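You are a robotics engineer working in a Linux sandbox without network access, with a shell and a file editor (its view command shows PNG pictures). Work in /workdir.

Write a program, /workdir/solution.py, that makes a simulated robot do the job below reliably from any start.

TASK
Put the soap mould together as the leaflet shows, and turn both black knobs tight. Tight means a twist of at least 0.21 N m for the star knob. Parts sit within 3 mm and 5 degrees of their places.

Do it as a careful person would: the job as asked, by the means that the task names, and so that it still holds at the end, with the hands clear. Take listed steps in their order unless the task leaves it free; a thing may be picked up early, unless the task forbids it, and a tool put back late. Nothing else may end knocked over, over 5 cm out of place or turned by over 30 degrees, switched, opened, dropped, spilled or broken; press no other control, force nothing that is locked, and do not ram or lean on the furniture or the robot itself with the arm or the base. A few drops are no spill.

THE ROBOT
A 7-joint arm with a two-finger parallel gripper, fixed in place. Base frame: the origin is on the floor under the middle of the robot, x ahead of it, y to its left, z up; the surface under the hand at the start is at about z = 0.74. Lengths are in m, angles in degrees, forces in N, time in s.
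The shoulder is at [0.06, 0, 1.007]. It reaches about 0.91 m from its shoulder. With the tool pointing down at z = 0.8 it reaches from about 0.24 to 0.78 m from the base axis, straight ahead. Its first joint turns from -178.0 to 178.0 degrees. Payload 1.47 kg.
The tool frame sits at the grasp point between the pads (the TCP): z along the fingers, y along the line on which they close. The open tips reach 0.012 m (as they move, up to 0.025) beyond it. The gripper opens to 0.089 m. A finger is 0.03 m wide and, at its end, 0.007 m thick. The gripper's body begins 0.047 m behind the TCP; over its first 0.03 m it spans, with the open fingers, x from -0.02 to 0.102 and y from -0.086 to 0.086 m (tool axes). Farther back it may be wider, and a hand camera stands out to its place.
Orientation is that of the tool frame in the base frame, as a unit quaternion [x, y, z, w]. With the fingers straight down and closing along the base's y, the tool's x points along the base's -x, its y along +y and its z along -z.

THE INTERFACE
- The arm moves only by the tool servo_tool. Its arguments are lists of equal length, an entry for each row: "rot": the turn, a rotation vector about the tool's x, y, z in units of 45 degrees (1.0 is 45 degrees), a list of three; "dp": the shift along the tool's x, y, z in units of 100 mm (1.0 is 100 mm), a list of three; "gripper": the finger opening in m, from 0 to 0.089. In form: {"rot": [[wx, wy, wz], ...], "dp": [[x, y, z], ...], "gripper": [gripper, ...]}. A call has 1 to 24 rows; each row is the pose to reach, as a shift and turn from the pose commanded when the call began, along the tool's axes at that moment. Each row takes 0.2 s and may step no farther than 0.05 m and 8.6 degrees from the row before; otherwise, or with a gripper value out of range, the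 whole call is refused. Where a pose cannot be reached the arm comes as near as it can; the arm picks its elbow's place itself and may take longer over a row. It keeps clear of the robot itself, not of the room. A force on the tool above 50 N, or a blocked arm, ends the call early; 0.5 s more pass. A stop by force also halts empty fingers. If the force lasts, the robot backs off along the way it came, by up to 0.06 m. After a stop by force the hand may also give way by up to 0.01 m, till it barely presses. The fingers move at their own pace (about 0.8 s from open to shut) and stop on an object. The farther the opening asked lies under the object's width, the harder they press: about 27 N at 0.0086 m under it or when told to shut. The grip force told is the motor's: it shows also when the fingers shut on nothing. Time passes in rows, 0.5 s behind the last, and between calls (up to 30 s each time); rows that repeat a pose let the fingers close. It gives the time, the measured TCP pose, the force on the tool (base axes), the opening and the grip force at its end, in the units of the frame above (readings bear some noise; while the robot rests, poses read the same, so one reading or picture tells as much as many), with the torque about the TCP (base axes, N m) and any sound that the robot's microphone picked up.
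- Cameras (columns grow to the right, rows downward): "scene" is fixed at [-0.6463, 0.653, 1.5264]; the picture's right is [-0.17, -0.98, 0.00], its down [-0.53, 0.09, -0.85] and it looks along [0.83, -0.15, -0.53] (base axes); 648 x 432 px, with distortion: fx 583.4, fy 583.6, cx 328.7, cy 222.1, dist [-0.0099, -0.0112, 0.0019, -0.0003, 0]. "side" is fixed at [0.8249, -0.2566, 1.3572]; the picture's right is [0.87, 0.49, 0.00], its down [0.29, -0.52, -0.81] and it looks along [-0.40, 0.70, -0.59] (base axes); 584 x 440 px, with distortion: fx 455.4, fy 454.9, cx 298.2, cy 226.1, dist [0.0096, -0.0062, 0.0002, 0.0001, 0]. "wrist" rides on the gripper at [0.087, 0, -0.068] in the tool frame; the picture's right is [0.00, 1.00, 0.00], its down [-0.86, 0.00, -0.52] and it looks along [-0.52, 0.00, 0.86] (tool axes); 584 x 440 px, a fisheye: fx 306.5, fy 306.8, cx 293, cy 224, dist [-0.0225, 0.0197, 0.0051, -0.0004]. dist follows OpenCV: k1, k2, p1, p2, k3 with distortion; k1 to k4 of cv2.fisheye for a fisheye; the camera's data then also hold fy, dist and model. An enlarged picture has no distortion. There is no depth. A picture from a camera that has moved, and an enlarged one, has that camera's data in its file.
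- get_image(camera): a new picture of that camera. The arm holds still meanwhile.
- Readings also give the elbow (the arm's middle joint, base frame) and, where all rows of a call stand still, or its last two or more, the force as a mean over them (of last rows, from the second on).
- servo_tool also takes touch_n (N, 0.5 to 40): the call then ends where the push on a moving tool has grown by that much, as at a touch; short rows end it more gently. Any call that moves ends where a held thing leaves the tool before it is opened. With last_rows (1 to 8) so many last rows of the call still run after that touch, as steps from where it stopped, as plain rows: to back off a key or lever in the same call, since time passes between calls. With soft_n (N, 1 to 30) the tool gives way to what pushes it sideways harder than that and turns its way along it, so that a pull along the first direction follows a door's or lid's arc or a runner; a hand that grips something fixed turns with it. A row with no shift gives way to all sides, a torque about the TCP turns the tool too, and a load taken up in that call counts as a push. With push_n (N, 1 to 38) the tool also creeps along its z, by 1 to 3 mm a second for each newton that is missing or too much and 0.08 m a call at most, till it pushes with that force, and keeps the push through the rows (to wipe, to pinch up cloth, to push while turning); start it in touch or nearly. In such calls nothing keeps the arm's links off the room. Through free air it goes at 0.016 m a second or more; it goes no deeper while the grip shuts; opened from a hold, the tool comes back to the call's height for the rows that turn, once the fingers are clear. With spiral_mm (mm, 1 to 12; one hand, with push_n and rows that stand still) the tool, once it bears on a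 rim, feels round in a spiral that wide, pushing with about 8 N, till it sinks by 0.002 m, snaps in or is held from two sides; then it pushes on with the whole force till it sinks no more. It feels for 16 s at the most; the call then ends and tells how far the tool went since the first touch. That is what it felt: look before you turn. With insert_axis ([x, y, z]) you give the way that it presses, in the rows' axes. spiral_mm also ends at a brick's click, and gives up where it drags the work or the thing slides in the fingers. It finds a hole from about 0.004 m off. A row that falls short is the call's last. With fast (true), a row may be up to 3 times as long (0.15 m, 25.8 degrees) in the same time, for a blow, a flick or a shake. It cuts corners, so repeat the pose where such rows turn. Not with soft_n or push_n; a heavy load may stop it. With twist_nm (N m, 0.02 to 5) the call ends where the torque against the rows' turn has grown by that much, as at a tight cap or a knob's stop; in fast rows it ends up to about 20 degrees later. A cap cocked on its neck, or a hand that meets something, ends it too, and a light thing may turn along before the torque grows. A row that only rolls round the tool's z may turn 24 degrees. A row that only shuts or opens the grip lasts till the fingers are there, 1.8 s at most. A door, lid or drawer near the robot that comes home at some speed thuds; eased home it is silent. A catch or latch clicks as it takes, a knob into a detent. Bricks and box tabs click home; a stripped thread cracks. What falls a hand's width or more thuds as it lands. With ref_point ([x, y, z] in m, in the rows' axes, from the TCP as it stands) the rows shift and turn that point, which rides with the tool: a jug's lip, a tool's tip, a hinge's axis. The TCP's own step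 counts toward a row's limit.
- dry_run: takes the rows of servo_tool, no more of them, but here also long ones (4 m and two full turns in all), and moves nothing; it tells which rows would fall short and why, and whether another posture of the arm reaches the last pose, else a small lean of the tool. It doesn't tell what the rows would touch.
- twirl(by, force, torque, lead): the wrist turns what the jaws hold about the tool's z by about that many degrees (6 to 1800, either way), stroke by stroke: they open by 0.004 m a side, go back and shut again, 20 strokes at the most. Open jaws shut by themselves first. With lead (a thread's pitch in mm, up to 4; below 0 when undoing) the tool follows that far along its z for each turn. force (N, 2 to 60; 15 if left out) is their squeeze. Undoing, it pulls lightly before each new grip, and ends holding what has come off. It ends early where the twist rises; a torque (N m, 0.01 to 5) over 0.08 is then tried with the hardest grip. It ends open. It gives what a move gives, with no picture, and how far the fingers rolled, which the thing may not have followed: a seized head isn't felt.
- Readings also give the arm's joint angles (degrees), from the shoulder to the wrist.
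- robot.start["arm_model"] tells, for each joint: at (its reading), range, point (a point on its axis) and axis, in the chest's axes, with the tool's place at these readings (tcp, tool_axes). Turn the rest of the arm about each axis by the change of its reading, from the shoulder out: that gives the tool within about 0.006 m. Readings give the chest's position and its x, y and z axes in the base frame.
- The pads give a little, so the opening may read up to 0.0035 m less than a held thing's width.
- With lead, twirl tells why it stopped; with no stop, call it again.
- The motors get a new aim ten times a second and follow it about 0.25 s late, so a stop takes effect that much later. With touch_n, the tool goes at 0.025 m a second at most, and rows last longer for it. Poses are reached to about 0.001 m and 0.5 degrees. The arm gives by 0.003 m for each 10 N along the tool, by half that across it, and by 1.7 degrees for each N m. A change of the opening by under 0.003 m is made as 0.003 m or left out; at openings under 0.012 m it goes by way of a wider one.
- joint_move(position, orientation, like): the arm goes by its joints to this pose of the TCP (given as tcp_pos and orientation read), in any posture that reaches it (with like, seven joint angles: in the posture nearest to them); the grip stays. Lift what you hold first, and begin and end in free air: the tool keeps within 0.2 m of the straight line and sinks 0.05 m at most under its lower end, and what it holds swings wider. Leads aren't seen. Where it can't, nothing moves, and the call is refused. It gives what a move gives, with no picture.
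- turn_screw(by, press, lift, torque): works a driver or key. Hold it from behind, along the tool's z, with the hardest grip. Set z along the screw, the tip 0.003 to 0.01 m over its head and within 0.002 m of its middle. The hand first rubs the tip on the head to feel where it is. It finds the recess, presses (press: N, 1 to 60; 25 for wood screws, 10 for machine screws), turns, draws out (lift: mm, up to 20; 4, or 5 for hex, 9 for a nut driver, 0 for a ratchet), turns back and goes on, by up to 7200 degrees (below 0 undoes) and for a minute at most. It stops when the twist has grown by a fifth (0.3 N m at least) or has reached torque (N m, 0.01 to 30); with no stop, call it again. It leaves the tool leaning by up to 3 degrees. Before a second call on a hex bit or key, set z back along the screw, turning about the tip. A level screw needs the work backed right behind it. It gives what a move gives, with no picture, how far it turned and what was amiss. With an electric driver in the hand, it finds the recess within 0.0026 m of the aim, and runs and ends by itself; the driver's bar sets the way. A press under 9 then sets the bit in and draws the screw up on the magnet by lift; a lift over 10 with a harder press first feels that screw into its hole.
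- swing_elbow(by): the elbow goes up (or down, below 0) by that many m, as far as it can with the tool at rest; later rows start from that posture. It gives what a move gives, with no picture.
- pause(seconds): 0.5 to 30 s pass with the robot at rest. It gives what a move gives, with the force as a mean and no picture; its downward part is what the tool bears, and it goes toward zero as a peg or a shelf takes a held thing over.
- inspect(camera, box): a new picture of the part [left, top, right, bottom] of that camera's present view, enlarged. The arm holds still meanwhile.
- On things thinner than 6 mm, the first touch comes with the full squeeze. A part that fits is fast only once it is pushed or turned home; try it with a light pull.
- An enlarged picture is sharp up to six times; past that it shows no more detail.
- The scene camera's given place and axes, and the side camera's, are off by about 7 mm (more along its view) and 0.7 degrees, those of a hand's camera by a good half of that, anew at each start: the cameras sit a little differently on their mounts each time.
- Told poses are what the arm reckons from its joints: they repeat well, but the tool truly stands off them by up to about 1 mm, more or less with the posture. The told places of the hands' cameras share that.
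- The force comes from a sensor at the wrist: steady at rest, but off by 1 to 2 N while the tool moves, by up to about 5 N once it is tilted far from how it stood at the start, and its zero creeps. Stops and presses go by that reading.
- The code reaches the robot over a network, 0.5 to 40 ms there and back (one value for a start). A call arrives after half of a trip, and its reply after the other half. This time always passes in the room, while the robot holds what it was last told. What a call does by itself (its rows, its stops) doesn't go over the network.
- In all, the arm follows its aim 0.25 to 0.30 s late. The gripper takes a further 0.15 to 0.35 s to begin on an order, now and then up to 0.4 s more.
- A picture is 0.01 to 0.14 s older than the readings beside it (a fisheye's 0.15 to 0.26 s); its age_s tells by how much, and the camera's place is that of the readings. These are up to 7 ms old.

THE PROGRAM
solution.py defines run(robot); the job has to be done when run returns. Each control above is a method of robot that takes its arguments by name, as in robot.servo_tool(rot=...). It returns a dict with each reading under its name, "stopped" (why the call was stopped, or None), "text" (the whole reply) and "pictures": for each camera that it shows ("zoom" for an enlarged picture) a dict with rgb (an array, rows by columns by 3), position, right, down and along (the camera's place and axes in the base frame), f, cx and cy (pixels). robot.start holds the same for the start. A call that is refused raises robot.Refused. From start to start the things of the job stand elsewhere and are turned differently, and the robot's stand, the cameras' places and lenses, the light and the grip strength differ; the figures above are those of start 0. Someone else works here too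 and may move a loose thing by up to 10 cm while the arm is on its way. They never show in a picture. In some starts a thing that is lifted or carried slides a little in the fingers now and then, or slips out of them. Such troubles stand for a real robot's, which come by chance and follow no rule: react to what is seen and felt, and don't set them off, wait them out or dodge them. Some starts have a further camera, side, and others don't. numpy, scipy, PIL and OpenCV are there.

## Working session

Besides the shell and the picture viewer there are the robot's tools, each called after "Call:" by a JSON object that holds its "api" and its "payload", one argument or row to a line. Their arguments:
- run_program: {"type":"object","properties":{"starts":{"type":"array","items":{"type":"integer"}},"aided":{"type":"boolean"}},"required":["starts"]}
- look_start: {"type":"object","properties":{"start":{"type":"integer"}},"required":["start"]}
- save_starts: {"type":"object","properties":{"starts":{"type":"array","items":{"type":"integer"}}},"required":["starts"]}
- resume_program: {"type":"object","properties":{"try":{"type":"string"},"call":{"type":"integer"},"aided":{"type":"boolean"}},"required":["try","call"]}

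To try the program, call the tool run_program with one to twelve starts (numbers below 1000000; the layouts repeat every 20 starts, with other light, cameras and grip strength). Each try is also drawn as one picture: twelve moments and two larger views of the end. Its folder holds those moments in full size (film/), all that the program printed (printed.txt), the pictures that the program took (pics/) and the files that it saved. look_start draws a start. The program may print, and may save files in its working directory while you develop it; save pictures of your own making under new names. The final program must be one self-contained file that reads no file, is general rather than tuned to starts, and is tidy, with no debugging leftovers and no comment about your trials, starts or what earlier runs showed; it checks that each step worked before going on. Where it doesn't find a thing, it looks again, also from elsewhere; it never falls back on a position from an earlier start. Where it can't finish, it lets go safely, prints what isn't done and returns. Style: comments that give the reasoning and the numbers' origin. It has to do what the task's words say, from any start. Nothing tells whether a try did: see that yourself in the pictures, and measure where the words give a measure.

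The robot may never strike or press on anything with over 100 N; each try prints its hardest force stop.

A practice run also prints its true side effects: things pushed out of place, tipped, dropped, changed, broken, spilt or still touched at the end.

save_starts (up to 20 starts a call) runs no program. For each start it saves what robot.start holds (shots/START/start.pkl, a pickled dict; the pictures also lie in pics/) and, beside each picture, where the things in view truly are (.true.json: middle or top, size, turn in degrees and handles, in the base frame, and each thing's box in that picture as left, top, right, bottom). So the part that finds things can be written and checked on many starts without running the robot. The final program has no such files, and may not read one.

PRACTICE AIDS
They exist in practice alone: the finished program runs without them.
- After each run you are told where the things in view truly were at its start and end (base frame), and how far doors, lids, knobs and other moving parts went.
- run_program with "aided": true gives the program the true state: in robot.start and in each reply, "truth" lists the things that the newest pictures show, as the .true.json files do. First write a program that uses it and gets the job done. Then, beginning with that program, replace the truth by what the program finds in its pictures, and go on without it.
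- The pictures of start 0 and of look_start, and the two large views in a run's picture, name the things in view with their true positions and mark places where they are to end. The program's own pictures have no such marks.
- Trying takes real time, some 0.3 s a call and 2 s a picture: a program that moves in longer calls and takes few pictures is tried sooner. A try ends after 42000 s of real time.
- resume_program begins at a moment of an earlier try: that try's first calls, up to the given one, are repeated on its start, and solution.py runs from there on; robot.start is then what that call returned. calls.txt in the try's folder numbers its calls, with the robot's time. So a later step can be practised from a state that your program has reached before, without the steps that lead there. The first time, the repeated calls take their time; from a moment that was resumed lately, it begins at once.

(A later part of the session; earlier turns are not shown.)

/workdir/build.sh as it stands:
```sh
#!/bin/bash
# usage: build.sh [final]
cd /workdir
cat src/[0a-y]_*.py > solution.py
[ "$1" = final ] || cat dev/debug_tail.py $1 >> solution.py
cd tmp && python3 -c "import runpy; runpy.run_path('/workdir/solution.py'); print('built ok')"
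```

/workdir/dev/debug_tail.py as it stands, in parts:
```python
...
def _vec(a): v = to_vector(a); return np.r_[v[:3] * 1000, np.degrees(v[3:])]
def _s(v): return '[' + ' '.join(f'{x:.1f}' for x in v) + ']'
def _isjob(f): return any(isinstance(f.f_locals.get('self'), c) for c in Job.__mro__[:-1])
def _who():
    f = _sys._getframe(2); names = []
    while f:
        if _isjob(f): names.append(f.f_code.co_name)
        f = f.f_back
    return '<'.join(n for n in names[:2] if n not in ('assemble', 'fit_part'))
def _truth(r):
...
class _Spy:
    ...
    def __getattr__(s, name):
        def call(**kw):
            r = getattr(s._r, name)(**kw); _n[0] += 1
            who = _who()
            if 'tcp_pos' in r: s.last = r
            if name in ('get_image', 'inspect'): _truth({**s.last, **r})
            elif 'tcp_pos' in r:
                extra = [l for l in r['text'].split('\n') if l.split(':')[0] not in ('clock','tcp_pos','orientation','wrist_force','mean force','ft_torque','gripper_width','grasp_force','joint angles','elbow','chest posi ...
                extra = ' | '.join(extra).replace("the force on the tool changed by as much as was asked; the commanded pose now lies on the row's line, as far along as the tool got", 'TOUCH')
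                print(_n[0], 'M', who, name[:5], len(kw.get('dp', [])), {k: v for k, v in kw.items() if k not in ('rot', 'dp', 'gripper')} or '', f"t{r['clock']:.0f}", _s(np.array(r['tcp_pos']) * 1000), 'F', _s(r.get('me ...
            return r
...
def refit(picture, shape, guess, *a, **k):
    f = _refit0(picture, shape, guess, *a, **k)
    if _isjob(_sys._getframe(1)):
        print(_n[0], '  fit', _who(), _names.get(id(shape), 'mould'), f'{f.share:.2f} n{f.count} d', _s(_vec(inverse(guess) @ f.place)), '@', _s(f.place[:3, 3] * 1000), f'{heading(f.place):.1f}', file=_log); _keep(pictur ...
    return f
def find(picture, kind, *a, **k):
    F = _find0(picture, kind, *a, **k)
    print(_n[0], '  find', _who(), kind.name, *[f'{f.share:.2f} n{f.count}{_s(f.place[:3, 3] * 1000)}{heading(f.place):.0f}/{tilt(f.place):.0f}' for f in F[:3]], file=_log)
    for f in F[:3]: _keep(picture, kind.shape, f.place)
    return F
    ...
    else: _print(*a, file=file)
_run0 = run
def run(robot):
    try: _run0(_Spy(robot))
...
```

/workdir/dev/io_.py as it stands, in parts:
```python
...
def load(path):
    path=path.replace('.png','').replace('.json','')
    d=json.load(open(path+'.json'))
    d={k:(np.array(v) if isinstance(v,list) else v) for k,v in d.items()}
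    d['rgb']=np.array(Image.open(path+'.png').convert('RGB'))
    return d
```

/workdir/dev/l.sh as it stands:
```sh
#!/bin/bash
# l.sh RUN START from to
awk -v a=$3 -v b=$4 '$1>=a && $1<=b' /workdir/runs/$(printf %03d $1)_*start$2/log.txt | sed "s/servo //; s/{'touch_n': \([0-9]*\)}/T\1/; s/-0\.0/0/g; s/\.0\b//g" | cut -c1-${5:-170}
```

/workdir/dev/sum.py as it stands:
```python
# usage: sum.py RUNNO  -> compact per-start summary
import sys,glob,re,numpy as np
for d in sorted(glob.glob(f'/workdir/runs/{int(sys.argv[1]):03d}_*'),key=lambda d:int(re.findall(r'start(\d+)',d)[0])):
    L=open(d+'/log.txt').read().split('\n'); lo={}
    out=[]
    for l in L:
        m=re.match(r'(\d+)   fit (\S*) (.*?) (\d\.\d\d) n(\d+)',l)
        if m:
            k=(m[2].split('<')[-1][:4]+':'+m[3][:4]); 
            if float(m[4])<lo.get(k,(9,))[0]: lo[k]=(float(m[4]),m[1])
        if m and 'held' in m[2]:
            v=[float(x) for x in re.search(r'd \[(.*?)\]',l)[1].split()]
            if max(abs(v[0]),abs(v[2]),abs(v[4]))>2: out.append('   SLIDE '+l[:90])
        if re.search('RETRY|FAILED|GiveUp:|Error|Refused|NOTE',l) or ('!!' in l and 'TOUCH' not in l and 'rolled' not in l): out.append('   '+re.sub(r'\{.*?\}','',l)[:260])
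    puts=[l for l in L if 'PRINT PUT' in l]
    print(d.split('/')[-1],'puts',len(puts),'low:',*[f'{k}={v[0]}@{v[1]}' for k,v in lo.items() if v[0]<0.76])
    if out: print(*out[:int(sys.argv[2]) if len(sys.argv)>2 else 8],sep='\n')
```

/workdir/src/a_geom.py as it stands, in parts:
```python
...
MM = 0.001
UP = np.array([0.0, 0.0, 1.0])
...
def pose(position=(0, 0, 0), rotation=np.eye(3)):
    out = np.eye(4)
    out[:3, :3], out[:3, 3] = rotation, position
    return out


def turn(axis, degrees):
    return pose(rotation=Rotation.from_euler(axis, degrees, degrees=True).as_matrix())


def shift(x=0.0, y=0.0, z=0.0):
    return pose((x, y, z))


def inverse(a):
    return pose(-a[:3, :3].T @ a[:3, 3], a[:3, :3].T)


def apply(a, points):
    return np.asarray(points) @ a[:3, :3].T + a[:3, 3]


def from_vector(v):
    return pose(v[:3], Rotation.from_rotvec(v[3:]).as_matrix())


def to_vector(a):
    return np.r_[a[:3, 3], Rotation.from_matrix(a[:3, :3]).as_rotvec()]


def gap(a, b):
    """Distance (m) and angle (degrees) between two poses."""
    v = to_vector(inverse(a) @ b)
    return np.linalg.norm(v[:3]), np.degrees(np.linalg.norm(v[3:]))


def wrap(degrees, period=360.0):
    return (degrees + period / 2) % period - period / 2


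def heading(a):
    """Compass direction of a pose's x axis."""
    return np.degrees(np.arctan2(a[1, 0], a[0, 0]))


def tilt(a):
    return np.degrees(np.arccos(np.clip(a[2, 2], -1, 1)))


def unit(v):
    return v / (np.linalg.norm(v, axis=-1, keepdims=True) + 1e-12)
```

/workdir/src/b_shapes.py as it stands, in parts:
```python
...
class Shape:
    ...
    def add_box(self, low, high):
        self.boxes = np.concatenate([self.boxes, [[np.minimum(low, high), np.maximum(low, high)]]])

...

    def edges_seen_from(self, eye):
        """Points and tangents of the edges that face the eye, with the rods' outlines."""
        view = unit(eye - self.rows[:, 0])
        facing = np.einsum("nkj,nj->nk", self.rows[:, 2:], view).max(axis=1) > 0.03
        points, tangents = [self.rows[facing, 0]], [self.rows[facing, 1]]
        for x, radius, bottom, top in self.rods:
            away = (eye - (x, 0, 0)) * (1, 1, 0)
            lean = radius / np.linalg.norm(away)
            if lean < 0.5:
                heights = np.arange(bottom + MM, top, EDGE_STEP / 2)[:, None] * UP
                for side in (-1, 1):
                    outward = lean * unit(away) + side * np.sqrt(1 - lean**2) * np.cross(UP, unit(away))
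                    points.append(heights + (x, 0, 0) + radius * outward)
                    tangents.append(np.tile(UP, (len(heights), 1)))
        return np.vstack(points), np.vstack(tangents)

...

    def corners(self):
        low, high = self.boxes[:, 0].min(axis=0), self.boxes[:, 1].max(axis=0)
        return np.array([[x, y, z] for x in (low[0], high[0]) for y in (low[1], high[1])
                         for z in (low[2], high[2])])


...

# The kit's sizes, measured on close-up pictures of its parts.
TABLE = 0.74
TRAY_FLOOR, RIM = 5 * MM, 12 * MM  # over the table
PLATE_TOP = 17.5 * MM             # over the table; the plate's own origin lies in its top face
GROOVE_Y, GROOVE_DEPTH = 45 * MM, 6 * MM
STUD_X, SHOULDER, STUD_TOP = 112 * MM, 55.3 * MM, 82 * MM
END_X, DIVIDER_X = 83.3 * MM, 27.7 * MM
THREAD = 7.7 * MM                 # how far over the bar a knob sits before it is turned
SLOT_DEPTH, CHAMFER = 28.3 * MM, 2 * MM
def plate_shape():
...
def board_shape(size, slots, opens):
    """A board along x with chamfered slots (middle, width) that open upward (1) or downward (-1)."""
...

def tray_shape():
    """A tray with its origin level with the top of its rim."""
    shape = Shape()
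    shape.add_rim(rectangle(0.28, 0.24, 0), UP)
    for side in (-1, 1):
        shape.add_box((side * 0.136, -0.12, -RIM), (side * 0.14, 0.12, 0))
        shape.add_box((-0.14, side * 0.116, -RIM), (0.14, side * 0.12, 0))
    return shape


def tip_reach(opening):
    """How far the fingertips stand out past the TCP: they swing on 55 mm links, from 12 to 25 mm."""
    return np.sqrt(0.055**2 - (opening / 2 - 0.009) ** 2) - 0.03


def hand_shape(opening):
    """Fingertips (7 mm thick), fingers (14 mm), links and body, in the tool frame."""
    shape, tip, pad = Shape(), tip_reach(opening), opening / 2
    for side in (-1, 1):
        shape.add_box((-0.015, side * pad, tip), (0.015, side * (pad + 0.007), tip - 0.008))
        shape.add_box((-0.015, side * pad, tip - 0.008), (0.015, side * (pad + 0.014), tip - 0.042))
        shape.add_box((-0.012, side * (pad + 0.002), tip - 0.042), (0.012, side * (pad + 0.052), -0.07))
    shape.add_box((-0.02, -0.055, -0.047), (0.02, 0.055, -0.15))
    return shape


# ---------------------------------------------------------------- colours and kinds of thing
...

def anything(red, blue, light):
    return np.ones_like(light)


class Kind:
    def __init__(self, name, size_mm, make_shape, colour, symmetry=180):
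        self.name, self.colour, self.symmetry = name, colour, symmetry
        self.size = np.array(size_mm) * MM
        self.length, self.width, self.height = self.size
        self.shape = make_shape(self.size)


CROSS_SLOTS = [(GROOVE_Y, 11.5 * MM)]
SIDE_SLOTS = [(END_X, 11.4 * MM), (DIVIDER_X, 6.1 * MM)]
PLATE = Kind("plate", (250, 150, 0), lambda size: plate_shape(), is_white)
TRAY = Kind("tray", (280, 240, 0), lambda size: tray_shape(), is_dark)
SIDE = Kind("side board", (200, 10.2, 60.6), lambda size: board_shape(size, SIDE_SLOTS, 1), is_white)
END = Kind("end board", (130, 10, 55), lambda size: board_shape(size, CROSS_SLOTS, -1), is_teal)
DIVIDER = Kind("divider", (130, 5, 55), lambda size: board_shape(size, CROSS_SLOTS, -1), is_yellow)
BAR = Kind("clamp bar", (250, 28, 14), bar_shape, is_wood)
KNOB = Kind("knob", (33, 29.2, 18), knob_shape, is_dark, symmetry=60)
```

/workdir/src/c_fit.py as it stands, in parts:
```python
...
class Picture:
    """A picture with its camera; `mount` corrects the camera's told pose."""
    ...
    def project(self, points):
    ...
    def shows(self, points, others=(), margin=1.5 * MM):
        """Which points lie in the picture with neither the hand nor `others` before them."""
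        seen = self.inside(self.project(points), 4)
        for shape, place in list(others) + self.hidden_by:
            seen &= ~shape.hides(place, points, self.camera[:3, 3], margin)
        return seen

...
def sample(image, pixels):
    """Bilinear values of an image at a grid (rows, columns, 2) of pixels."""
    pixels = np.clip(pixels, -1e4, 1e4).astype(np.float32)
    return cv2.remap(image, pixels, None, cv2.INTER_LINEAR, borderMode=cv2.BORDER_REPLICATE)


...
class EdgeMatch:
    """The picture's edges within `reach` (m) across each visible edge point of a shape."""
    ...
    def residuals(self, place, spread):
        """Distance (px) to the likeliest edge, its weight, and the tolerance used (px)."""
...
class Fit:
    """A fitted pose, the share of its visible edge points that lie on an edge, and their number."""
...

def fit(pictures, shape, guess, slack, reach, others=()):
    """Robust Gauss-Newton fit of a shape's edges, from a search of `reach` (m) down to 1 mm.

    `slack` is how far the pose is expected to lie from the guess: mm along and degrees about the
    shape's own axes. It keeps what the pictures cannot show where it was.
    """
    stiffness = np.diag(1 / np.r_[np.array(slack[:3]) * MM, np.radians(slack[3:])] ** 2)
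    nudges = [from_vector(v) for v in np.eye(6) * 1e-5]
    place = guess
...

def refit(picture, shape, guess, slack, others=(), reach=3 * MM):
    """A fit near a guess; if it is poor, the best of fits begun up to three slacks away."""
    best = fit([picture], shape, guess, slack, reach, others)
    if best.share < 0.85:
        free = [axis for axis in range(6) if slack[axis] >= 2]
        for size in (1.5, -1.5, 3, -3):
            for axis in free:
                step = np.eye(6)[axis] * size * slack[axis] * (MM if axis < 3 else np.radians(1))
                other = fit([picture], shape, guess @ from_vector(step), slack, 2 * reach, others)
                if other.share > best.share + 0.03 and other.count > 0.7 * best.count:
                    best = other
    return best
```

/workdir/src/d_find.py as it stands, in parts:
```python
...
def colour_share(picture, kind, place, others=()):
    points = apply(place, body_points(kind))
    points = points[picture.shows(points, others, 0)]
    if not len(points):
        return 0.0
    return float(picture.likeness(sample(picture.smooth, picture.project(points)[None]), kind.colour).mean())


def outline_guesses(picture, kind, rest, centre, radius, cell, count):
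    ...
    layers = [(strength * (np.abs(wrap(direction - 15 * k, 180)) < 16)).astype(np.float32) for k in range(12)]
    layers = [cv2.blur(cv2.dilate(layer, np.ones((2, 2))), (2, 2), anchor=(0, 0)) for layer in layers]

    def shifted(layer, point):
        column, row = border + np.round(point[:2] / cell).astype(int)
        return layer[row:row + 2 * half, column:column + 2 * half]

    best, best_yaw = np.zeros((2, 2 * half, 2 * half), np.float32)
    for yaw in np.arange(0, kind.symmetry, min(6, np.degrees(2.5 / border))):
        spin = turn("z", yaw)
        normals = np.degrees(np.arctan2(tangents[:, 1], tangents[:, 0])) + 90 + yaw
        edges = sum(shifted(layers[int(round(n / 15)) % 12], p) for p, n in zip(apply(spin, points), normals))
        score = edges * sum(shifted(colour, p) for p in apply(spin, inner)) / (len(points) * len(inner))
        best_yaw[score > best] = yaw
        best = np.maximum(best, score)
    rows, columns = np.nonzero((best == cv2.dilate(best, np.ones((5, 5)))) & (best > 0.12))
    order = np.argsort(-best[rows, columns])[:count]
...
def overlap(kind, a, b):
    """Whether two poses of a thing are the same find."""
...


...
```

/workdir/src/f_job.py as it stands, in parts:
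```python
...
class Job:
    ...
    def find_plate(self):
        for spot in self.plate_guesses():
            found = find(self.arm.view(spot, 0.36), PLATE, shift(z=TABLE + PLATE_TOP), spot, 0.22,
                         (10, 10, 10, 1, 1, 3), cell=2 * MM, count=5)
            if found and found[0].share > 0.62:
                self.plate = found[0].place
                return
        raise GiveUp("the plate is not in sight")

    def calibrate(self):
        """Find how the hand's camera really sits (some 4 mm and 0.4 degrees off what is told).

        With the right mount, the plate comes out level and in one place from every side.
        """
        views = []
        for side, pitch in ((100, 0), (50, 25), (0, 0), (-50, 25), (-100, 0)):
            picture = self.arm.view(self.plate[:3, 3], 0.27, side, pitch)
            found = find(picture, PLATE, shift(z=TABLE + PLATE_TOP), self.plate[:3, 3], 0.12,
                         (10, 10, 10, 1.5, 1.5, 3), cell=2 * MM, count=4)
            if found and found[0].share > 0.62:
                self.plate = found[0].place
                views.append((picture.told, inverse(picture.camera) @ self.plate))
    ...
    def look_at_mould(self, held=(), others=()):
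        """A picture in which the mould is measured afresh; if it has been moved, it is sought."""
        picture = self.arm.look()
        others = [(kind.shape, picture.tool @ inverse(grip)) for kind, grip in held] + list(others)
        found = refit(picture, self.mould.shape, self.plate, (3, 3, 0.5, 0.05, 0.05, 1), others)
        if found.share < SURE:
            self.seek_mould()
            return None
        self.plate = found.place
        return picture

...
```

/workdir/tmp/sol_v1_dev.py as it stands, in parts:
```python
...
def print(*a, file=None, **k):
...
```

```bash
cd /workdir && python3 dev/sum.py 12
```

```text
012_start1 puts 13 low: held:side=0.74@50 hove:moul=0.7@189 look:moul=0.74@83
   159 PRINT NOTE drag 0.0836094000341826
   166 PRINT RETRY clamp bar: a finger met something
012_start6 puts 22 low: meas:side=0.65@35
   193 PRINT RETRY clamp bar: it would not go in
012_start10 puts 12 low: hove:moul=0.69@49 look:moul=0.75@204
   SLIDE 27   fit measure<held side board 0.93 n210 d [-0.1 -0.1 -6.6 0.1 -0.6 -0.0] @ [533.6 122.5
012_start11 puts 0 low:
   2 M find_plate servo 7  t8 [444.2 -21.1 1022.5] F [0.3 -0.1 -0.4] Tz-0.01 w88.8 g0 j7:-17 !! out of reach, approached as far as the arm can: row 3 (row 3: the arm would meet the robot's body; short by 0.004 m and 5.0 degrees)
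012_start12 puts 10 low:
012_start13 puts 11 low:
012_start14 puts 13 low: hove:moul=0.75@95
   SLIDE 49   fit measure<held side board 0.77 n213 d [-1.4 -0.1 -14.7 -0.2 2.4 0.1] @ [191.0 567.9
   SLIDE 51   fit measure<held side board 0.92 n213 d [1.1 0.0 -1.4 -0.1 -2.2 -0.0] @ [333.6 344.2 
   136 M take servo 7  t220 [751.6 78.9 826.2] F [0.1 -0.1 0.0] Tz-0.01 w0.0 g22 j7:-50 !! stopped in row 7: the held thing left the tool; the commanded pose is now the measured one
   136 PRINT RETRY divider: it slipped out of the fingers
   SLIDE 156   fit measure<held divider 0.93 n85 d [0.3 0.0 -3.9 -0.0 0.1 0.0] @ [386.7 343.3 841.1
   SLIDE 178   fit measure<held clamp bar 0.98 n194 d [-0.1 -0.0 -2.5 -0.0 -2.0 0.0] @ [372.7 319.0
012_start15 puts 10 low: meas:side=0.74@38
   SLIDE 117   fit measure<held divider 0.96 n92 d [-0.1 -0.0 -2.9 -0.0 0.2 -0.0] @ [364.9 394.8 89
012_start16 puts 10 low: look:moul=0.72@80
012_start17 puts 12 low: hove:moul=0.72@76 look:moul=0.73@105 take:end =0.73@67
   SLIDE 27   fit measure<held side board 0.94 n206 d [0.2 -0.1 -5.0 0.0 -0.8 0.0] @ [430.8 -55.3 8
   SLIDE 226   fit measure<held knob 0.81 n92 d [-0.1 0.0 4.6 -0.0 0.6 -0.1] @ [388.1 57.4 910.6] 9
012_start18 puts 12 low: look:moul=0.72@204
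012_start19 puts 9 low: hove:moul=0.69@71
```

```bash
cd /workdir && cp -r src bak/src_v2
dev/l.sh 12 6 153 215 | grep -v ' M ' | cut -c1-120 | awk '/PUT/{printf "%s ",$0; next}{print}' | sed 's/PRINT PUT//g; s/look_at_mould<hover//; s/measure<//'; python3 - <<'EOF'
import pickle,numpy as np
for s in range(0,40):
    r=pickle.load(open(f'shots/{s}/start.pkl','rb'))
    if s<20 or r['elbow'][2]<1.15: print(s,np.round(r['joint angles']).astype(int).tolist(),np.round(r['tcp_pos'],2).tolist(),round(r['elbow'][2],2))
EOF
```

```text
156   fit held clamp bar 0.97 n168 d [-0.9 -0.2 0.1 0 0.2 -0.1] @ [316.1 549.9 783] 31.9
158   fit  mould 0.85 n117 d [-0.3 0.2 0 0 0 0.1] @ [504.2 382.5 757.3] 16.1
158   fit held clamp bar 0.97 n168 d [0 0 0.1 0 0 0.1] @ [503.2 381.5 904.7] 15.9
160   fit  mould 0.86 n162 d [3 -0.1 0 0 0 -0.1] @ [507.1 383.2 757.2] 16
160   fit held clamp bar 0.95 n168 d [0 0 0.1 0 0 0] @ [503.8 382.7 852.6] 15.9
162   fit  mould 0.80 n155 d [-0.1 0 0.1 0 0 0] @ [507 383.2 757.3] 16
162   fit held clamp bar 0.95 n168 d [0.1 0 0 0 0 0] @ [506.8 383.4 852.3] 15.9
164  [  0.7  -0.4 -26.2] 166  [  0.5   0.6 -26. ] 168  [  0.3   0.3 -25.8] 170   fit  mould 0.81 n158 d [0.4 0.1 0 0 0 0] @ [507.4 383.4 757.3] 16
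170   fit held clamp bar 0.97 n154 d [-0.1 0 0.7 0 0.6 0.1] @ [506 383.1 852.7] 16.1
172  [  0.4  -0.  -26.1] 174  [  0.5   0.5 -26. ] 176  [  0.7   0.3 -25.7] 178   fit  mould 0.77 n154 d [-0.3 0 0 0 0 0] @ [507.1 383.3 757.3] 16
178   fit held clamp bar 0.97 n154 d [0.1 0 0.5 0 -0.1 0] @ [507.3 383 852.4] 16.1
180  [  0.5  -0.1 -26.2] 182  [  0.5   0.6 -26.1] 184  [  1.2  -0.6 -25.7] 186   fit  mould 0.84 n156 d [0.3 0 0 0 0 0] @ [507.3 383.4 757.3] 16
186   fit held clamp bar 0.97 n154 d [0.2 0 0.4 0 0 0] @ [506.4 382.9 852.7] 15.9
188  [  0.6   0.1 -26.3] 190  [ -1.7  -0.2 -14. ] 192  [ -1.    0.2 -13.1] 193 PRINT RETRY clamp bar: it would not go in
197  [0.5 0.2 2.3] 202   find loose<search clamp bar 0.98 n224[316.7 549.4 759.6]32/0
204   fit take clamp bar 0.98 n224 d [0.6 -0.3 -1.1 0.1 0.2 0] @ [317.3 549.5 758.5] 31.7
206   fit take clamp bar 0.98 n224 d [-0.3 0.1 -0.3 -0.4 0 0] @ [317 549.5 758.3] 31.7
211   fit held clamp bar 0.97 n165 d [-0.1 -0.3 0.7 0 0.1 0] @ [317.5 549.7 784.2] 31.7
213   fit  mould 0.87 n116 d [0.8 0.2 0 0 0 0] @ [508 383.8 757.3] 16
213   fit held clamp bar 0.97 n165 d [-0.1 -0.1 0.1 0 0 0] @ [507.3 383.9 905.4] 16.2
215   fit  mould 0.78 n152 d [-4 0 -0.1 0 0 0] @ [504.2 382.7 757.2] 16
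215   fit held clamp bar 0.97 n165 d [0 0 0.1 0 0 0] @ [507.6 383.9 852.5] 16.2
0 [94, -34, -59, 120, -29, 80, -134] [0.44, 0.14, 1.03] 1.27
1 [54, -14, -19, 113, -5, 81, -144] [0.41, 0.21, 1.08] 1.3
2 [39, 2, 2, 107, 0, 71, -139] [0.43, 0.32, 1.01] 1.3
3 [-104, -50, 66, 124, 44, 84, 126] [0.45, -0.12, 0.99] 1.21
4 [72, -3, 2, 117, 0, 66, -106] [0.19, 0.44, 0.99] 1.3
5 [-99, -47, 62, 119, 40, 89, 132] [0.45, -0.09, 1.03] 1.22
6 [-93, -48, 61, 118, 40, 90, 138] [0.46, -0.05, 1.04] 1.22
7 [54, -26, 0, 124, 0, 82, -125] [0.26, 0.28, 1.08] 1.29
8 [-41, 2, -3, 103, 0, 75, 135] [0.41, -0.34, 1.04] 1.3
9 [32, 2, 5, 110, 0, 68, -143] [0.45, 0.29, 1.0] 1.3
10 [37, -5, 0, 110, 0, 75, -143] [0.42, 0.28, 1.04] 1.3
11 [-104, -46, 63, 120, 40, 87, 127] [0.44, -0.13, 1.02] 1.23
12 [94, -41, -64, 123, -37, 80, -135] [0.45, 0.09, 1.0] 1.24
13 [-94, -48, 61, 117, 41, 91, 137] [0.46, -0.05, 1.04] 1.22
14 [80, -25, 0, 127, 0, 79, -101] [0.12, 0.34, 1.06] 1.29
15 [86, 2, 1, 107, 0, 71, -94] [0.09, 0.49, 1.01] 1.3
16 [-35, -8, 2, 116, 0, 72, 147] [0.42, -0.24, 1.03] 1.3
17 [71, -38, -36, 122, -21, 91, -138] [0.37, 0.11, 1.09] 1.26
18 [90, -19, 2, 119, 1, 80, -89] [0.05, 0.38, 1.07] 1.3
19 [71, -48, -38, 125, -28, 96, -140] [0.36, 0.05, 1.09] 1.23
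```

```bash
cd /workdir && cat > src/0_doc.py <<'EOF'
"""Put the soap mould together and screw both knobs tight.

The leaflet's order: two side boards into the plate's grooves, two end boards into their outer
slots, two dividers into their inner slots, the bar over both studs, and a knob on each stud.

Things are found by fitting their known edges to pictures from the hand's camera. The grooves leave
under 1 mm of play, so a held part and the mould are measured in one and the same picture just
before they meet, and the last of the way goes by touch. Each step is checked by feel and by sight,
and is begun again if its part was moved, slipped or did not go home.
"""

EOF
python3 - <<'EOF'
p='src/a_geom.py'; s=open(p).read()
s=s.replace('''def wrap(degrees''','''def near(a, b, distance, angle):
    return bool(np.all(np.less(gap(a, b), (distance, angle))))


def wrap(degrees''')
open(p,'w').write(s)

p='src/b_shapes.py'; s=open(p).read()
s=s.replace('''    def edges_seen_from(''','''    def add_shape(self, other, place):
        """Take in another shape, which may be turned by right angles only."""
        rows = other.rows @ place[:3, :3].T
        rows[:, 0] += place[:3, 3]
        self.rows = np.concatenate([self.rows, rows])
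        for low, high in apply(place, other.boxes):
            self.add_box(low, high)

    def edges_seen_from(''')
s=s.replace('''    def corners(self):''','''    def contains_any(self, place, points):
        points = apply(inverse(place), points)[:, None]
        return bool(np.all((points > self.boxes[:, 0]) & (points < self.boxes[:, 1]), axis=2).any())

    def corners(self):''')
a=s.index('def tray_shape'); b=s.index('def tip_reach'); s=s[:a]+s[b:]
s=s.replace('TRAY_FLOOR, RIM = 5 * MM, 12 * MM  # over the table','TRAY_FLOOR = 5 * MM               # over the table')
s=s.replace('''def hand_shape(opening):
    """Fingertips (7 mm thick), fingers (14 mm), links and body, in the tool frame."""''','''def hand_shape(opening, camera=False):
    """Fingertips (7 mm thick), fingers (14 mm), links, body and camera, in the tool frame."""''')
s=s.replace('''(0.02, 0.055, -0.15))
''','''(0.02, 0.055, -0.15))
    if camera:
        shape.add_box((0.02, -0.025, -0.047), (0.105, 0.025, -0.15))
''')
s=s[:s.index('def anything(')]+'''class Kind:
    def __init__(self, name, size_mm, make_shape, colour, symmetry=180):
        self.name, self.colour, self.symmetry = name, colour, symmetry
        self.size = np.array(size_mm) * MM
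        self.length, self.width, self.height = self.size
        self.shape = make_shape(self.size)


CROSS_SLOTS = [(GROOVE_Y, 11.5 * MM)]
SIDE_SLOTS = [(END_X, 11.4 * MM), (DIVIDER_X, 6.1 * MM)]
PLATE = Kind("plate", (250, 150, 0), lambda size: plate_shape(), is_white)
SIDE = Kind("side board", (200, 10.2, 60.6), lambda size: board_shape(size, SIDE_SLOTS, 1), is_white)
END = Kind("end board", (130, 10, 55), lambda size: board_shape(size, CROSS_SLOTS, -1), is_teal)
DIVIDER = Kind("divider", (130, 5, 55), lambda size: board_shape(size, CROSS_SLOTS, -1), is_yellow)
BAR = Kind("clamp bar", (250, 28, 14), bar_shape, is_wood)
KNOB = Kind("knob", (33, 32, 18), knob_shape, is_dark, symmetry=60)
BOARDS = (SIDE, END, DIVIDER)


class Step:
    """A part, its seat on the plate, and how far over that seat it first meets the mould."""

    def __init__(self, kind, x, y, bottom, yaw, entry):
        self.kind, self.entry = kind, entry
        self.seat = shift(x, y, bottom + kind.height / 2) @ turn("z", yaw)


BAR_TOP = SHOULDER + BAR.height
STEPS = ([Step(SIDE, 0, side * GROOVE_Y, -GROOVE_DEPTH, 0, GROOVE_DEPTH) for side in (-1, 1)]
         + [Step(END, side * END_X, 0, 0, 90, END.height) for side in (-1, 1)]
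         + [Step(DIVIDER, side * DIVIDER_X, 0, 0, 90, DIVIDER.height) for side in (-1, 1)]
         + [Step(BAR, 0, 0, SHOULDER, 0, STUD_TOP - SHOULDER)]
         + [Step(KNOB, side * STUD_X, 0, BAR_TOP, 0, STUD_TOP - BAR_TOP) for side in (-1, 1)])


'''
s=s.replace('class Kind:','''def any_colour(red, blue, light):
    return np.ones_like(light)


class Kind:''')
open(p,'w').write(s)

p='src/c_fit.py'; s=open(p).read()
s=s[:s.index('def refit(')]+'''def refit(picture, shape, guess, slack, others=()):
    """A fit near a guess. While it is poor, fits begun up to three slacks away may replace it."""
    best = fit([picture], shape, guess, slack, 3 * MM, others)
    steps = np.diag(np.r_[np.array(slack[:3]) * MM, np.radians(slack[3:])])[np.array(slack) >= 2]
    while best.share < 0.85 and len(steps):
        rivals = [fit([picture], shape, guess @ from_vector(size * step), slack, 6 * MM, others)
                  for size in (1.5, -1.5, 3, -3) for step in steps]
        rival = max(rivals, key=lambda f: f.share * (f.count > 0.7 * best.count))
        # A jump has to be clearly better, or a shadow's edge could draw the fit away.
        if rival.share * (rival.count > 0.7 * best.count) < best.share + 0.07:
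            break
        best, guess = rival, rival.place
    return best


'''
# single-picture fit
a=s.index('def fit(pictures'); b=s.index('def refit(')
s=s[:a]+'''def fit(picture, shape, guess, slack, reach, others=()):
    """Robust Gauss-Newton fit of a shape's edges, from a search of `reach` (m) down to 1 mm.

    `slack` is how far the pose is expected to lie from the guess: mm along and degrees about the
    shape's own axes. It keeps what the picture cannot show where it was.
    """
    stiffness = np.diag(1 / np.r_[np.array(slack[:3]) * MM, np.radians(slack[3:])] ** 2)
    nudges = [from_vector(v) for v in np.eye(6) * 1e-5]
    place = guess
    for span in [reach / 2**k for k in range(8) if reach / 2**k > 1.2 * MM] + [1.2 * MM]:
        match = EdgeMatch(picture, shape, place, others, span)
        if not match.count:
            return Fit(guess, 0.0, 0)
        slopes = np.column_stack([match.offsets(place @ nudge) for nudge in nudges]) / 1e-5
        for spread in span * np.array([0.7, 0.5, 0.4, 0.3, 0.25, 0.2]):
            miss, weight, width = match.residuals(place, spread)
            # Neighbouring points err alike, so they count as an eighth of a reading each.
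            weighted = slopes * (weight / width**2 / 8)[:, None]
            strayed = to_vector(inverse(guess) @ place)
            step = np.linalg.solve(weighted.T @ slopes + stiffness, weighted.T @ miss - stiffness @ strayed)
            place = place @ from_vector(step)
    miss, _, width = match.residuals(place, 0.3 * MM)
    hits = np.abs(miss) < 1.5 * width
    # Long edges match wherever a part is slid along them, so the few cross edges count as much.
    share = np.mean([hits[group].sum() / (group.sum() + 1) for group in (match.lengthwise, ~match.lengthwise)])
    return Fit(place, float(share), match.count)


'''+s[b:].replace('fit([picture]','fit(picture')
open(p,'w').write(s)

p='src/d_find.py'; s=open(p).read()
s=s.replace('fit([picture]','fit(picture')
s=s.replace('''    for yaw in np.arange(0, kind.symmetry, min(''','''    for yaw in np.arange(0, kind.symmetry if tilt(rest) < 1 else 360, min(''')
open(p,'w').write(s)
EOF
cat > src/e_arm.py <<'EOF'
# ---------------------------------------------------------------- the arm

SHOULDER_AT = np.array([0.06, 0.0, 1.007])
WIDE_OPEN = 0.089
CARRY_Z = TABLE + 0.185  # TCP height at which a held board clears the studs by 2 cm
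FLIP = turn("x", 180)    # from a level frame to the tool pointing down


class GiveUp(Exception):
    """The job cannot be finished."""


class Retry(Exception):
    """An attempt went wrong in a way that another may mend."""


def hand_at(position, yaw, pitch=0.0, roll=0.0):
    """Fingers down, camera on the `yaw` side; a positive pitch raises the camera."""
    return pose(position) @ turn("ZYX", (yaw, -pitch, roll)) @ FLIP


def hand_angles(tool):
    return Rotation.from_matrix((tool @ FLIP)[:3, :3]).as_euler("ZYX", degrees=True) * (1, -1, 1)


def azimuth(point):
    return np.degrees(np.arctan2(point[1] - SHOULDER_AT[1], point[0] - SHOULDER_AT[0]))


def outward(point):
    return unit((point - SHOULDER_AT) * (1, 1, 0))


def wrist(tool):
    return apply(tool, (0, 0, -0.247))


def wrist_turn(tool):
    """How far the last joint is turned from its middle, where the camera faces outward."""
    return wrap(heading(tool) - azimuth(wrist(tool)))


def stretch(tool):
    """Shoulder to sixth joint, which lies 0.076 m beside the tool's axis: 0.649 m at most by the arm's model."""
    arm = wrist(tool) - SHOULDER_AT
    along = arm @ tool[:3, 2]
    return np.hypot(along, np.linalg.norm(arm - along * tool[:3, 2]) - 0.076)


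def raised(tool, height=CARRY_Z):
    return shift(z=max(0.0, height - tool[2, 3])) @ tool


def reachable(tool):
    """Whether the pose and the way down to it leave 2 cm of stretch and 35 degrees of wrist spare."""
    return max(stretch(tool), stretch(raised(tool))) < 0.63 and abs(wrist_turn(tool)) < 140


def within_reach(tool):
    """The pose, kept 0.24 m off the shoulder and drawn in toward it as far as it must be."""
    away = outward(tool[:3, 3])
    tool = pose(max(0.0, 0.24 - (tool[:3, 3] - SHOULDER_AT) @ away) * away) @ tool
    for _ in range(200):
        if stretch(tool) < 0.635:
            break
        tool = pose(-3 * MM * away) @ tool
    return tool


def blend(a, b, share):
    return a @ from_vector(share * to_vector(inverse(a) @ b))


def line(a, b, step):
    """Rows from one pose to another; a row may turn by 8.6 degrees."""
    distance, angle = gap(a, b)
    count = int(max(distance / step, angle / 8)) + 1
    return [blend(a, b, (k + 1) / count) for k in range(count)]


class Arm:
    """Moves to poses in the base frame, and takes pictures with the hand's camera."""

    def __init__(self, robot):
        self.robot = robot
        self.read(robot.start)
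        self.aim = self.tool
        self.asked = WIDE_OPEN
        self.held_width = None
        self.mount = np.eye(4)
        self.camera_in_tool = inverse(self.tool) @ Picture(robot.start["pictures"]["wrist"]).told

    def read(self, reply):
        self.reply = reply
        self.tool = pose(reply["tcp_pos"], Rotation.from_quat(reply["orientation"]).as_matrix())
        self.opening = reply["gripper_width"]
        self.torque = np.array(reply["ft_torque"])

    def follow(self, path, loaded=False, **options):
        """Go through the poses, a row each. False if something stopped the arm or it fell short.

        Rows count from the commanded pose, which isn't told, so it is tracked in `aim`. Poses are
        only reached to 1 mm, so a reading corrects it in part, and not at all under load.
        """
        for first in range(0, len(path), 24):
            part = path[first:first + 24]
            rows = np.array([to_vector(inverse(self.aim) @ goal) for goal in part])
            self.read(self.robot.servo_tool(rot=(rows[:, 3:] / (np.pi / 4)).tolist(), dp=(10 * rows[:, :3]).tolist(),
                                            gripper=[float(self.asked)] * len(part), **options))
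            short = self.reply["stopped"] or not near(part[-1], self.tool, (15 if loaded else 5) * MM, 2.5)
            self.aim = blend(part[-1], self.tool, 1 if short else 0 if loaded else 0.35)
            if self.held_width and self.opening < min(self.held_width - 2 * MM, 0.8 * self.held_width):
                self.held_width = None
                raise Retry("it slipped out of the fingers")
            if short:
                return False
        return True

    def move(self, goal, step=0.02, rest=0, **options):
        """Go straight to a pose by `step` a row, then stand still for `rest` rows (a picture needs two)."""
        return self.follow(line(self.aim, goal, step) + [goal] * rest, **options)

    def travel(self, goal):
        """Go up, over everything on the table and down to a pose in free air."""
        if self.follow(self.route(goal)):
            return
        if not self.reply["stopped"]:
            self.raise_elbow()
            if self.follow(self.route(goal)):
                return
        raise Retry("the arm was held up on its way")

    def route(self, goal):
        # A nearly level hand deals with a board on its end, which is 0.1 m taller than the studs.
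        height = CARRY_Z + 0.1 * (min(tilt(self.aim), tilt(goal)) < 125)
        start, end = raised(self.aim, height), raised(goal, height)
        first, last = hand_angles(start), hand_angles(end)
        # The last joint cannot pass 175 degrees, so it turns by way of its middle.
        joint = -self.reply["joint angles"][6]
        swing = (wrist_turn(end) - joint - wrap(wrist_turn(start) - joint)
                 + wrap(azimuth(wrist(end)) - azimuth(wrist(start))))
        last[0] = first[0] + swing + wrap(last[0] - first[0] - swing)
        count = int(max(gap(start, end)[0] / 0.035, np.abs(last - first).sum() / 7.5)) + 1
        path = [self.aim]
        for t in np.linspace(0, 1, count + 1):
            corner = hand_at(start[:3, 3] + t * (end - start)[:3, 3], *(first + t * (last - first)))
            path += line(path[-1], within_reach(corner), 0.036)
        return path[1:] + line(path[-1], goal, 0.036) + [goal] * 2

    def raise_elbow(self):
        """With its elbow out to one side, the arm meets the robot's body on the way to the table."""
        self.read(self.robot.swing_elbow(by=0.3))
        self.aim = self.tool

    def wiggle(self, press):
        """Aim `press` (m) lower, 2.5 N for each mm, and circle by up to 2 mm so that a caught edge slips in."""
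        low = shift(z=self.tool[2, 3] - self.aim[2, 3] - press) @ self.aim
        path = [shift(radius * np.cos(k), radius * np.sin(k)) @ low @ turn("z", 0.5 * np.sin(1.7 * k))
                for k, radius in enumerate(np.linspace(MM, 2 * MM, 14))]
        self.follow(path + [low], loaded=True)

    def set_opening(self, opening):
        self.asked = float(np.clip(opening, 0, WIDE_OPEN))
        self.follow([self.aim] * 3, loaded=True)

    def release(self, by=5 * MM):
        """Stop pressing, then open by so little that the fingers miss what stands beside them."""
        self.held_width = None
        self.move(self.tool, loaded=True)
        self.set_opening(self.opening + by)

    def picture(self, data):
        picture = Picture(data, self.mount)
        # The camera's axes are told ten times finer than the tool's quaternion.
        self.camera_in_tool = blend(self.camera_in_tool, inverse(self.tool) @ picture.told, 0.15)
        picture.tool = picture.told @ inverse(self.camera_in_tool)
        picture.hidden_by = [(hand_shape(self.opening), picture.tool)]
        return picture

    def look(self):
        return self.picture(self.robot.get_image(camera="wrist")["pictures"]["wrist"])

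    def view(self, target, distance, side=0.0, pitch=22.0):
        """Go and look at a point, with the wrist turned by `side`.

        The fingers hide parts of the picture's lower half, so the point is put 12 degrees over its middle.
        """
        if not self.held_width:
            self.asked = WIDE_OPEN
        tool = hand_at((0, 0, 0), azimuth(target) + side, pitch)
        spot = apply(tool @ self.camera_in_tool, (0, -0.2 * distance, distance))
        # Where the arm falls short, the picture is as good from there.
        if not self.follow(self.route(within_reach(raised(pose(target - spot) @ tool)))):
            self.raise_elbow()
        return self.look()

    def measure(self, picture, kind, guess, slack, others):
        """Fit a part near a guess in the present view; a knob is small and dark, so it is enlarged."""
        if kind is KNOB:
            pixels = picture.project(apply(guess, 1.3 * kind.shape.corners()))
            low = np.clip(pixels.min(axis=0) - 12, 0, picture.size - 40).astype(int)
            high = np.clip(pixels.max(axis=0) + 12, low + 40, picture.size).astype(int)
            reply = self.robot.inspect(camera="wrist", box=low.tolist() + high.tolist())
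            picture = self.picture(reply["pictures"]["zoom"])
        return refit(picture, kind.shape, guess, slack, others)


EOF
cat > src/f_mould.py <<'EOF'
# ---------------------------------------------------------------- the mould

# Shares of its edges that a thing must show. Clutter alone gives up to about 0.55.
LIKELY, SURE = 0.6, 0.7


class Mould:
    """The plate's pose, and the parts that are known to sit in it."""

    def __init__(self, arm):
        self.arm = arm
        self.place = None
        self.parts = {}

    def shape(self, without=None):
        shape = plate_shape()
        for step, seat in self.parts.items():
            if step is not without:
                shape.add_shape(step.kind.shape, seat)
        return shape

    def scenery(self, without=None):
        return [(self.shape(without), self.place)]

    def spots(self):
        """Where the mould may be: where it was, where the fixed cameras see it, all round the robot."""
        if self.place is not None:
            yield self.place[:3, 3]
        found = []
        for name in set(self.arm.robot.start["pictures"]) - {"wrist"}:
            picture = Picture(self.arm.robot.get_image(camera=name)["pictures"][name])
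            found += self.find_in(picture, (0.3, 0.0), 0.7, 3 * MM)
        yield from (f.place[:3, 3] for f in sorted(found, key=lambda f: -f.share))
        for angle in (30, 0, 60, -30, 90, -60, -90):
            yield apply(shift(*SHOULDER_AT[:2]) @ turn("z", angle), (0.5, 0, TABLE))

    def find_in(self, picture, spot, radius, cell=2 * MM):
        kind = Kind("mould", PLATE.size / MM, lambda size: self.shape(), any_colour) if self.parts else PLATE
        found = find(picture, kind, shift(z=TABLE + PLATE_TOP), spot, radius, (10, 10, 10, 1.5, 1.5, 3), (), cell, 5)
        return [f for f in found if f.share > LIKELY]

    def set_level(self, place):
        """Take a fit as the plate's pose, flat on the table and with the same end forward as before."""
        yaw = heading(place)
        if self.place is not None:
            yaw = heading(self.place) + wrap(yaw - heading(self.place), 180)
        self.place = shift(*place[:2, 3], TABLE + PLATE_TOP) @ turn("z", yaw)

    def seek(self):
        for spot in self.spots():
            for side in (0, 60):
                found = self.find_in(self.arm.view(spot, 0.36, side), spot, 0.22)
                if found:
                    self.set_level(found[0].place)
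                    return
        raise GiveUp("the plate is not in sight")

    def calibrate_camera(self):
        """Find how the hand's camera really sits (some 4 mm and 0.4 degrees off what is told).

        With the right mount, the plate comes out level and in one place from every side.
        """
        views = []
        for side, pitch in ((100, 0), (50, 25), (0, 0), (-50, 25), (-100, 0)):
            picture = self.arm.view(self.place[:3, 3], 0.27, side, pitch)
            for found in self.find_in(picture, self.place[:3, 3], 0.12)[:1]:
                place = found.place @ turn("z", 180 * round(heading(inverse(self.place) @ found.place) / 180))
                views.append((picture.told, inverse(picture.camera) @ place))

        def plate_of(x):
            return self.place @ from_vector(np.r_[x[6:9], 0, 0, x[9]])

        def errors(x):
            # In units of what is to be expected: the arm errs by 0.5 mm and 0.15 degrees.
            apart = [to_vector(inverse(plate_of(x)) @ told @ from_vector(x[:6]) @ seen) for told, seen in views]
            return np.r_[np.ravel(apart / np.repeat([0.5 * MM, np.radians(0.15)], 3)),
                         x[:3] / (6 * MM), x[3:6] / np.radians(0.7), x[8] / MM]

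        if len(views) < 4:
            return False
        solution = least_squares(errors, np.zeros(10), x_scale=1e-3, loss="soft_l1")
        if np.abs(solution.fun).max() > 6:
            return False
        self.arm.mount, self.place = from_vector(solution.x[:6]), plate_of(solution.x)
        return True

    def track(self, picture, others=()):
        """Measure the mould afresh. False if it isn't where it was."""
        found = refit(picture, self.shape(), self.place, (3, 3, 0.5, 0.05, 0.05, 1), others)
        if found.share > LIKELY:
            self.place = found.place
        return found.share > LIKELY

    def shows_seated(self, picture, step):
        """Whether the part is seen within 2.5 mm and 3 degrees of its seat (the task allows 3 and 5)."""
        kind, seat = step.kind, self.place @ step.seat
        slack = (0.7, 0.7, 1.9, 0.5, 0.5, 10) if kind is KNOB else (1.9, 1.9, 1.9, 1, 1, 1)
        others = self.scenery(without=step)
        found = self.arm.measure(picture, kind, seat, slack, others)
        if (found.share < LIKELY or found.count < 40 or colour_share(picture, kind, found.place, others) < 0.3
                or not near(found.place, seat, 2.5 * MM, 180 if kind is KNOB else 3)):
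            return False
        x, y, _ = (inverse(self.place) @ found.place)[:3, 3]
        self.parts[step] = pose((x, y, step.seat[2, 3]), step.seat[:3, :3])
        return True

    def check(self, steps):
        """Look at these parts, from up to four sides; those that no view shows seated count as missing."""
        for side in (None, 0, 70, -70):
            picture = self.arm.look() if side is None else self.arm.view(self.place[:3, 3], 0.27, side, 5)
            unsure = [(step.kind.shape, self.place @ step.seat) for step in steps if step not in self.parts]
            if self.track(picture, unsure):
                steps = [step for step in steps if not self.shows_seated(picture, step)]
            elif side is not None:
                self.seek()
            if not steps:
                return
        for step in steps:
            self.parts.pop(step, None)


EOF
cat > src/g_search.py <<'EOF'
# ---------------------------------------------------------------- the loose parts

FALLEN = (6, 6, 6, 12, 6, 6)  # slack of a part that may lie anyhow


def ready_slack(kind):
    """Boards and knobs wait level on their trays; the bar may lie aslant on a rim."""
    return (5, 5, 7, 8, 3, 3) if kind is BAR else (5, 5, 3, 1, 0.5, 10 if kind is KNOB else 3)


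def rests(kind, fallen):
    """The ways a part may rest, each with its slack."""
    if not fallen:
        return [(shift(z=TABLE + (8 * MM if kind is BAR else TRAY_FLOOR) + kind.height / 2), ready_slack(kind))]
    # On a tray or the table, on the plate, part way up the boards, and on top of them.
    heights = TABLE + np.array([3 * MM, PLATE_TOP, PLATE_TOP + SLOT_DEPTH, PLATE_TOP + SHOULDER])
    if kind is KNOB:
        heights[2] = TABLE + PLATE_TOP + BAR_TOP + THREAD / 2
    poses = [shift(z=height + kind.height / 2) for height in heights]
    if kind in BOARDS:
        poses += [shift(z=height + kind.width / 2) @ turn("x", 90) for height in heights]
    return [(rest, FALLEN) for rest in poses]


class Finder:
    """Looks for loose parts with the hand's camera."""

    def __init__(self, arm, mould):
        self.arm, self.mould = arm, mould
        self.stores = {}  # where the first part of each kind waited

    def spots(self, kind):
        """Where to look: where such a part was before, to both sides of the plate, then farther round it."""
        if kind in self.stores:
            yield self.stores[kind]
        middle = self.mould.place[:3, 3]
        out = outward(middle)
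        side = np.cross(UP, out) * (1 if kind in (SIDE, BAR) else -1)
        for across, ahead in ((0.29, -0.02), (0.3, 0.1), (0.3, -0.17), (0.08, -0.05), (0.45, -0.1)):
            yield from (middle + way * across * side + ahead * out for way in (1, -1))

    def hints(self, picture, kind, spot, fallen):
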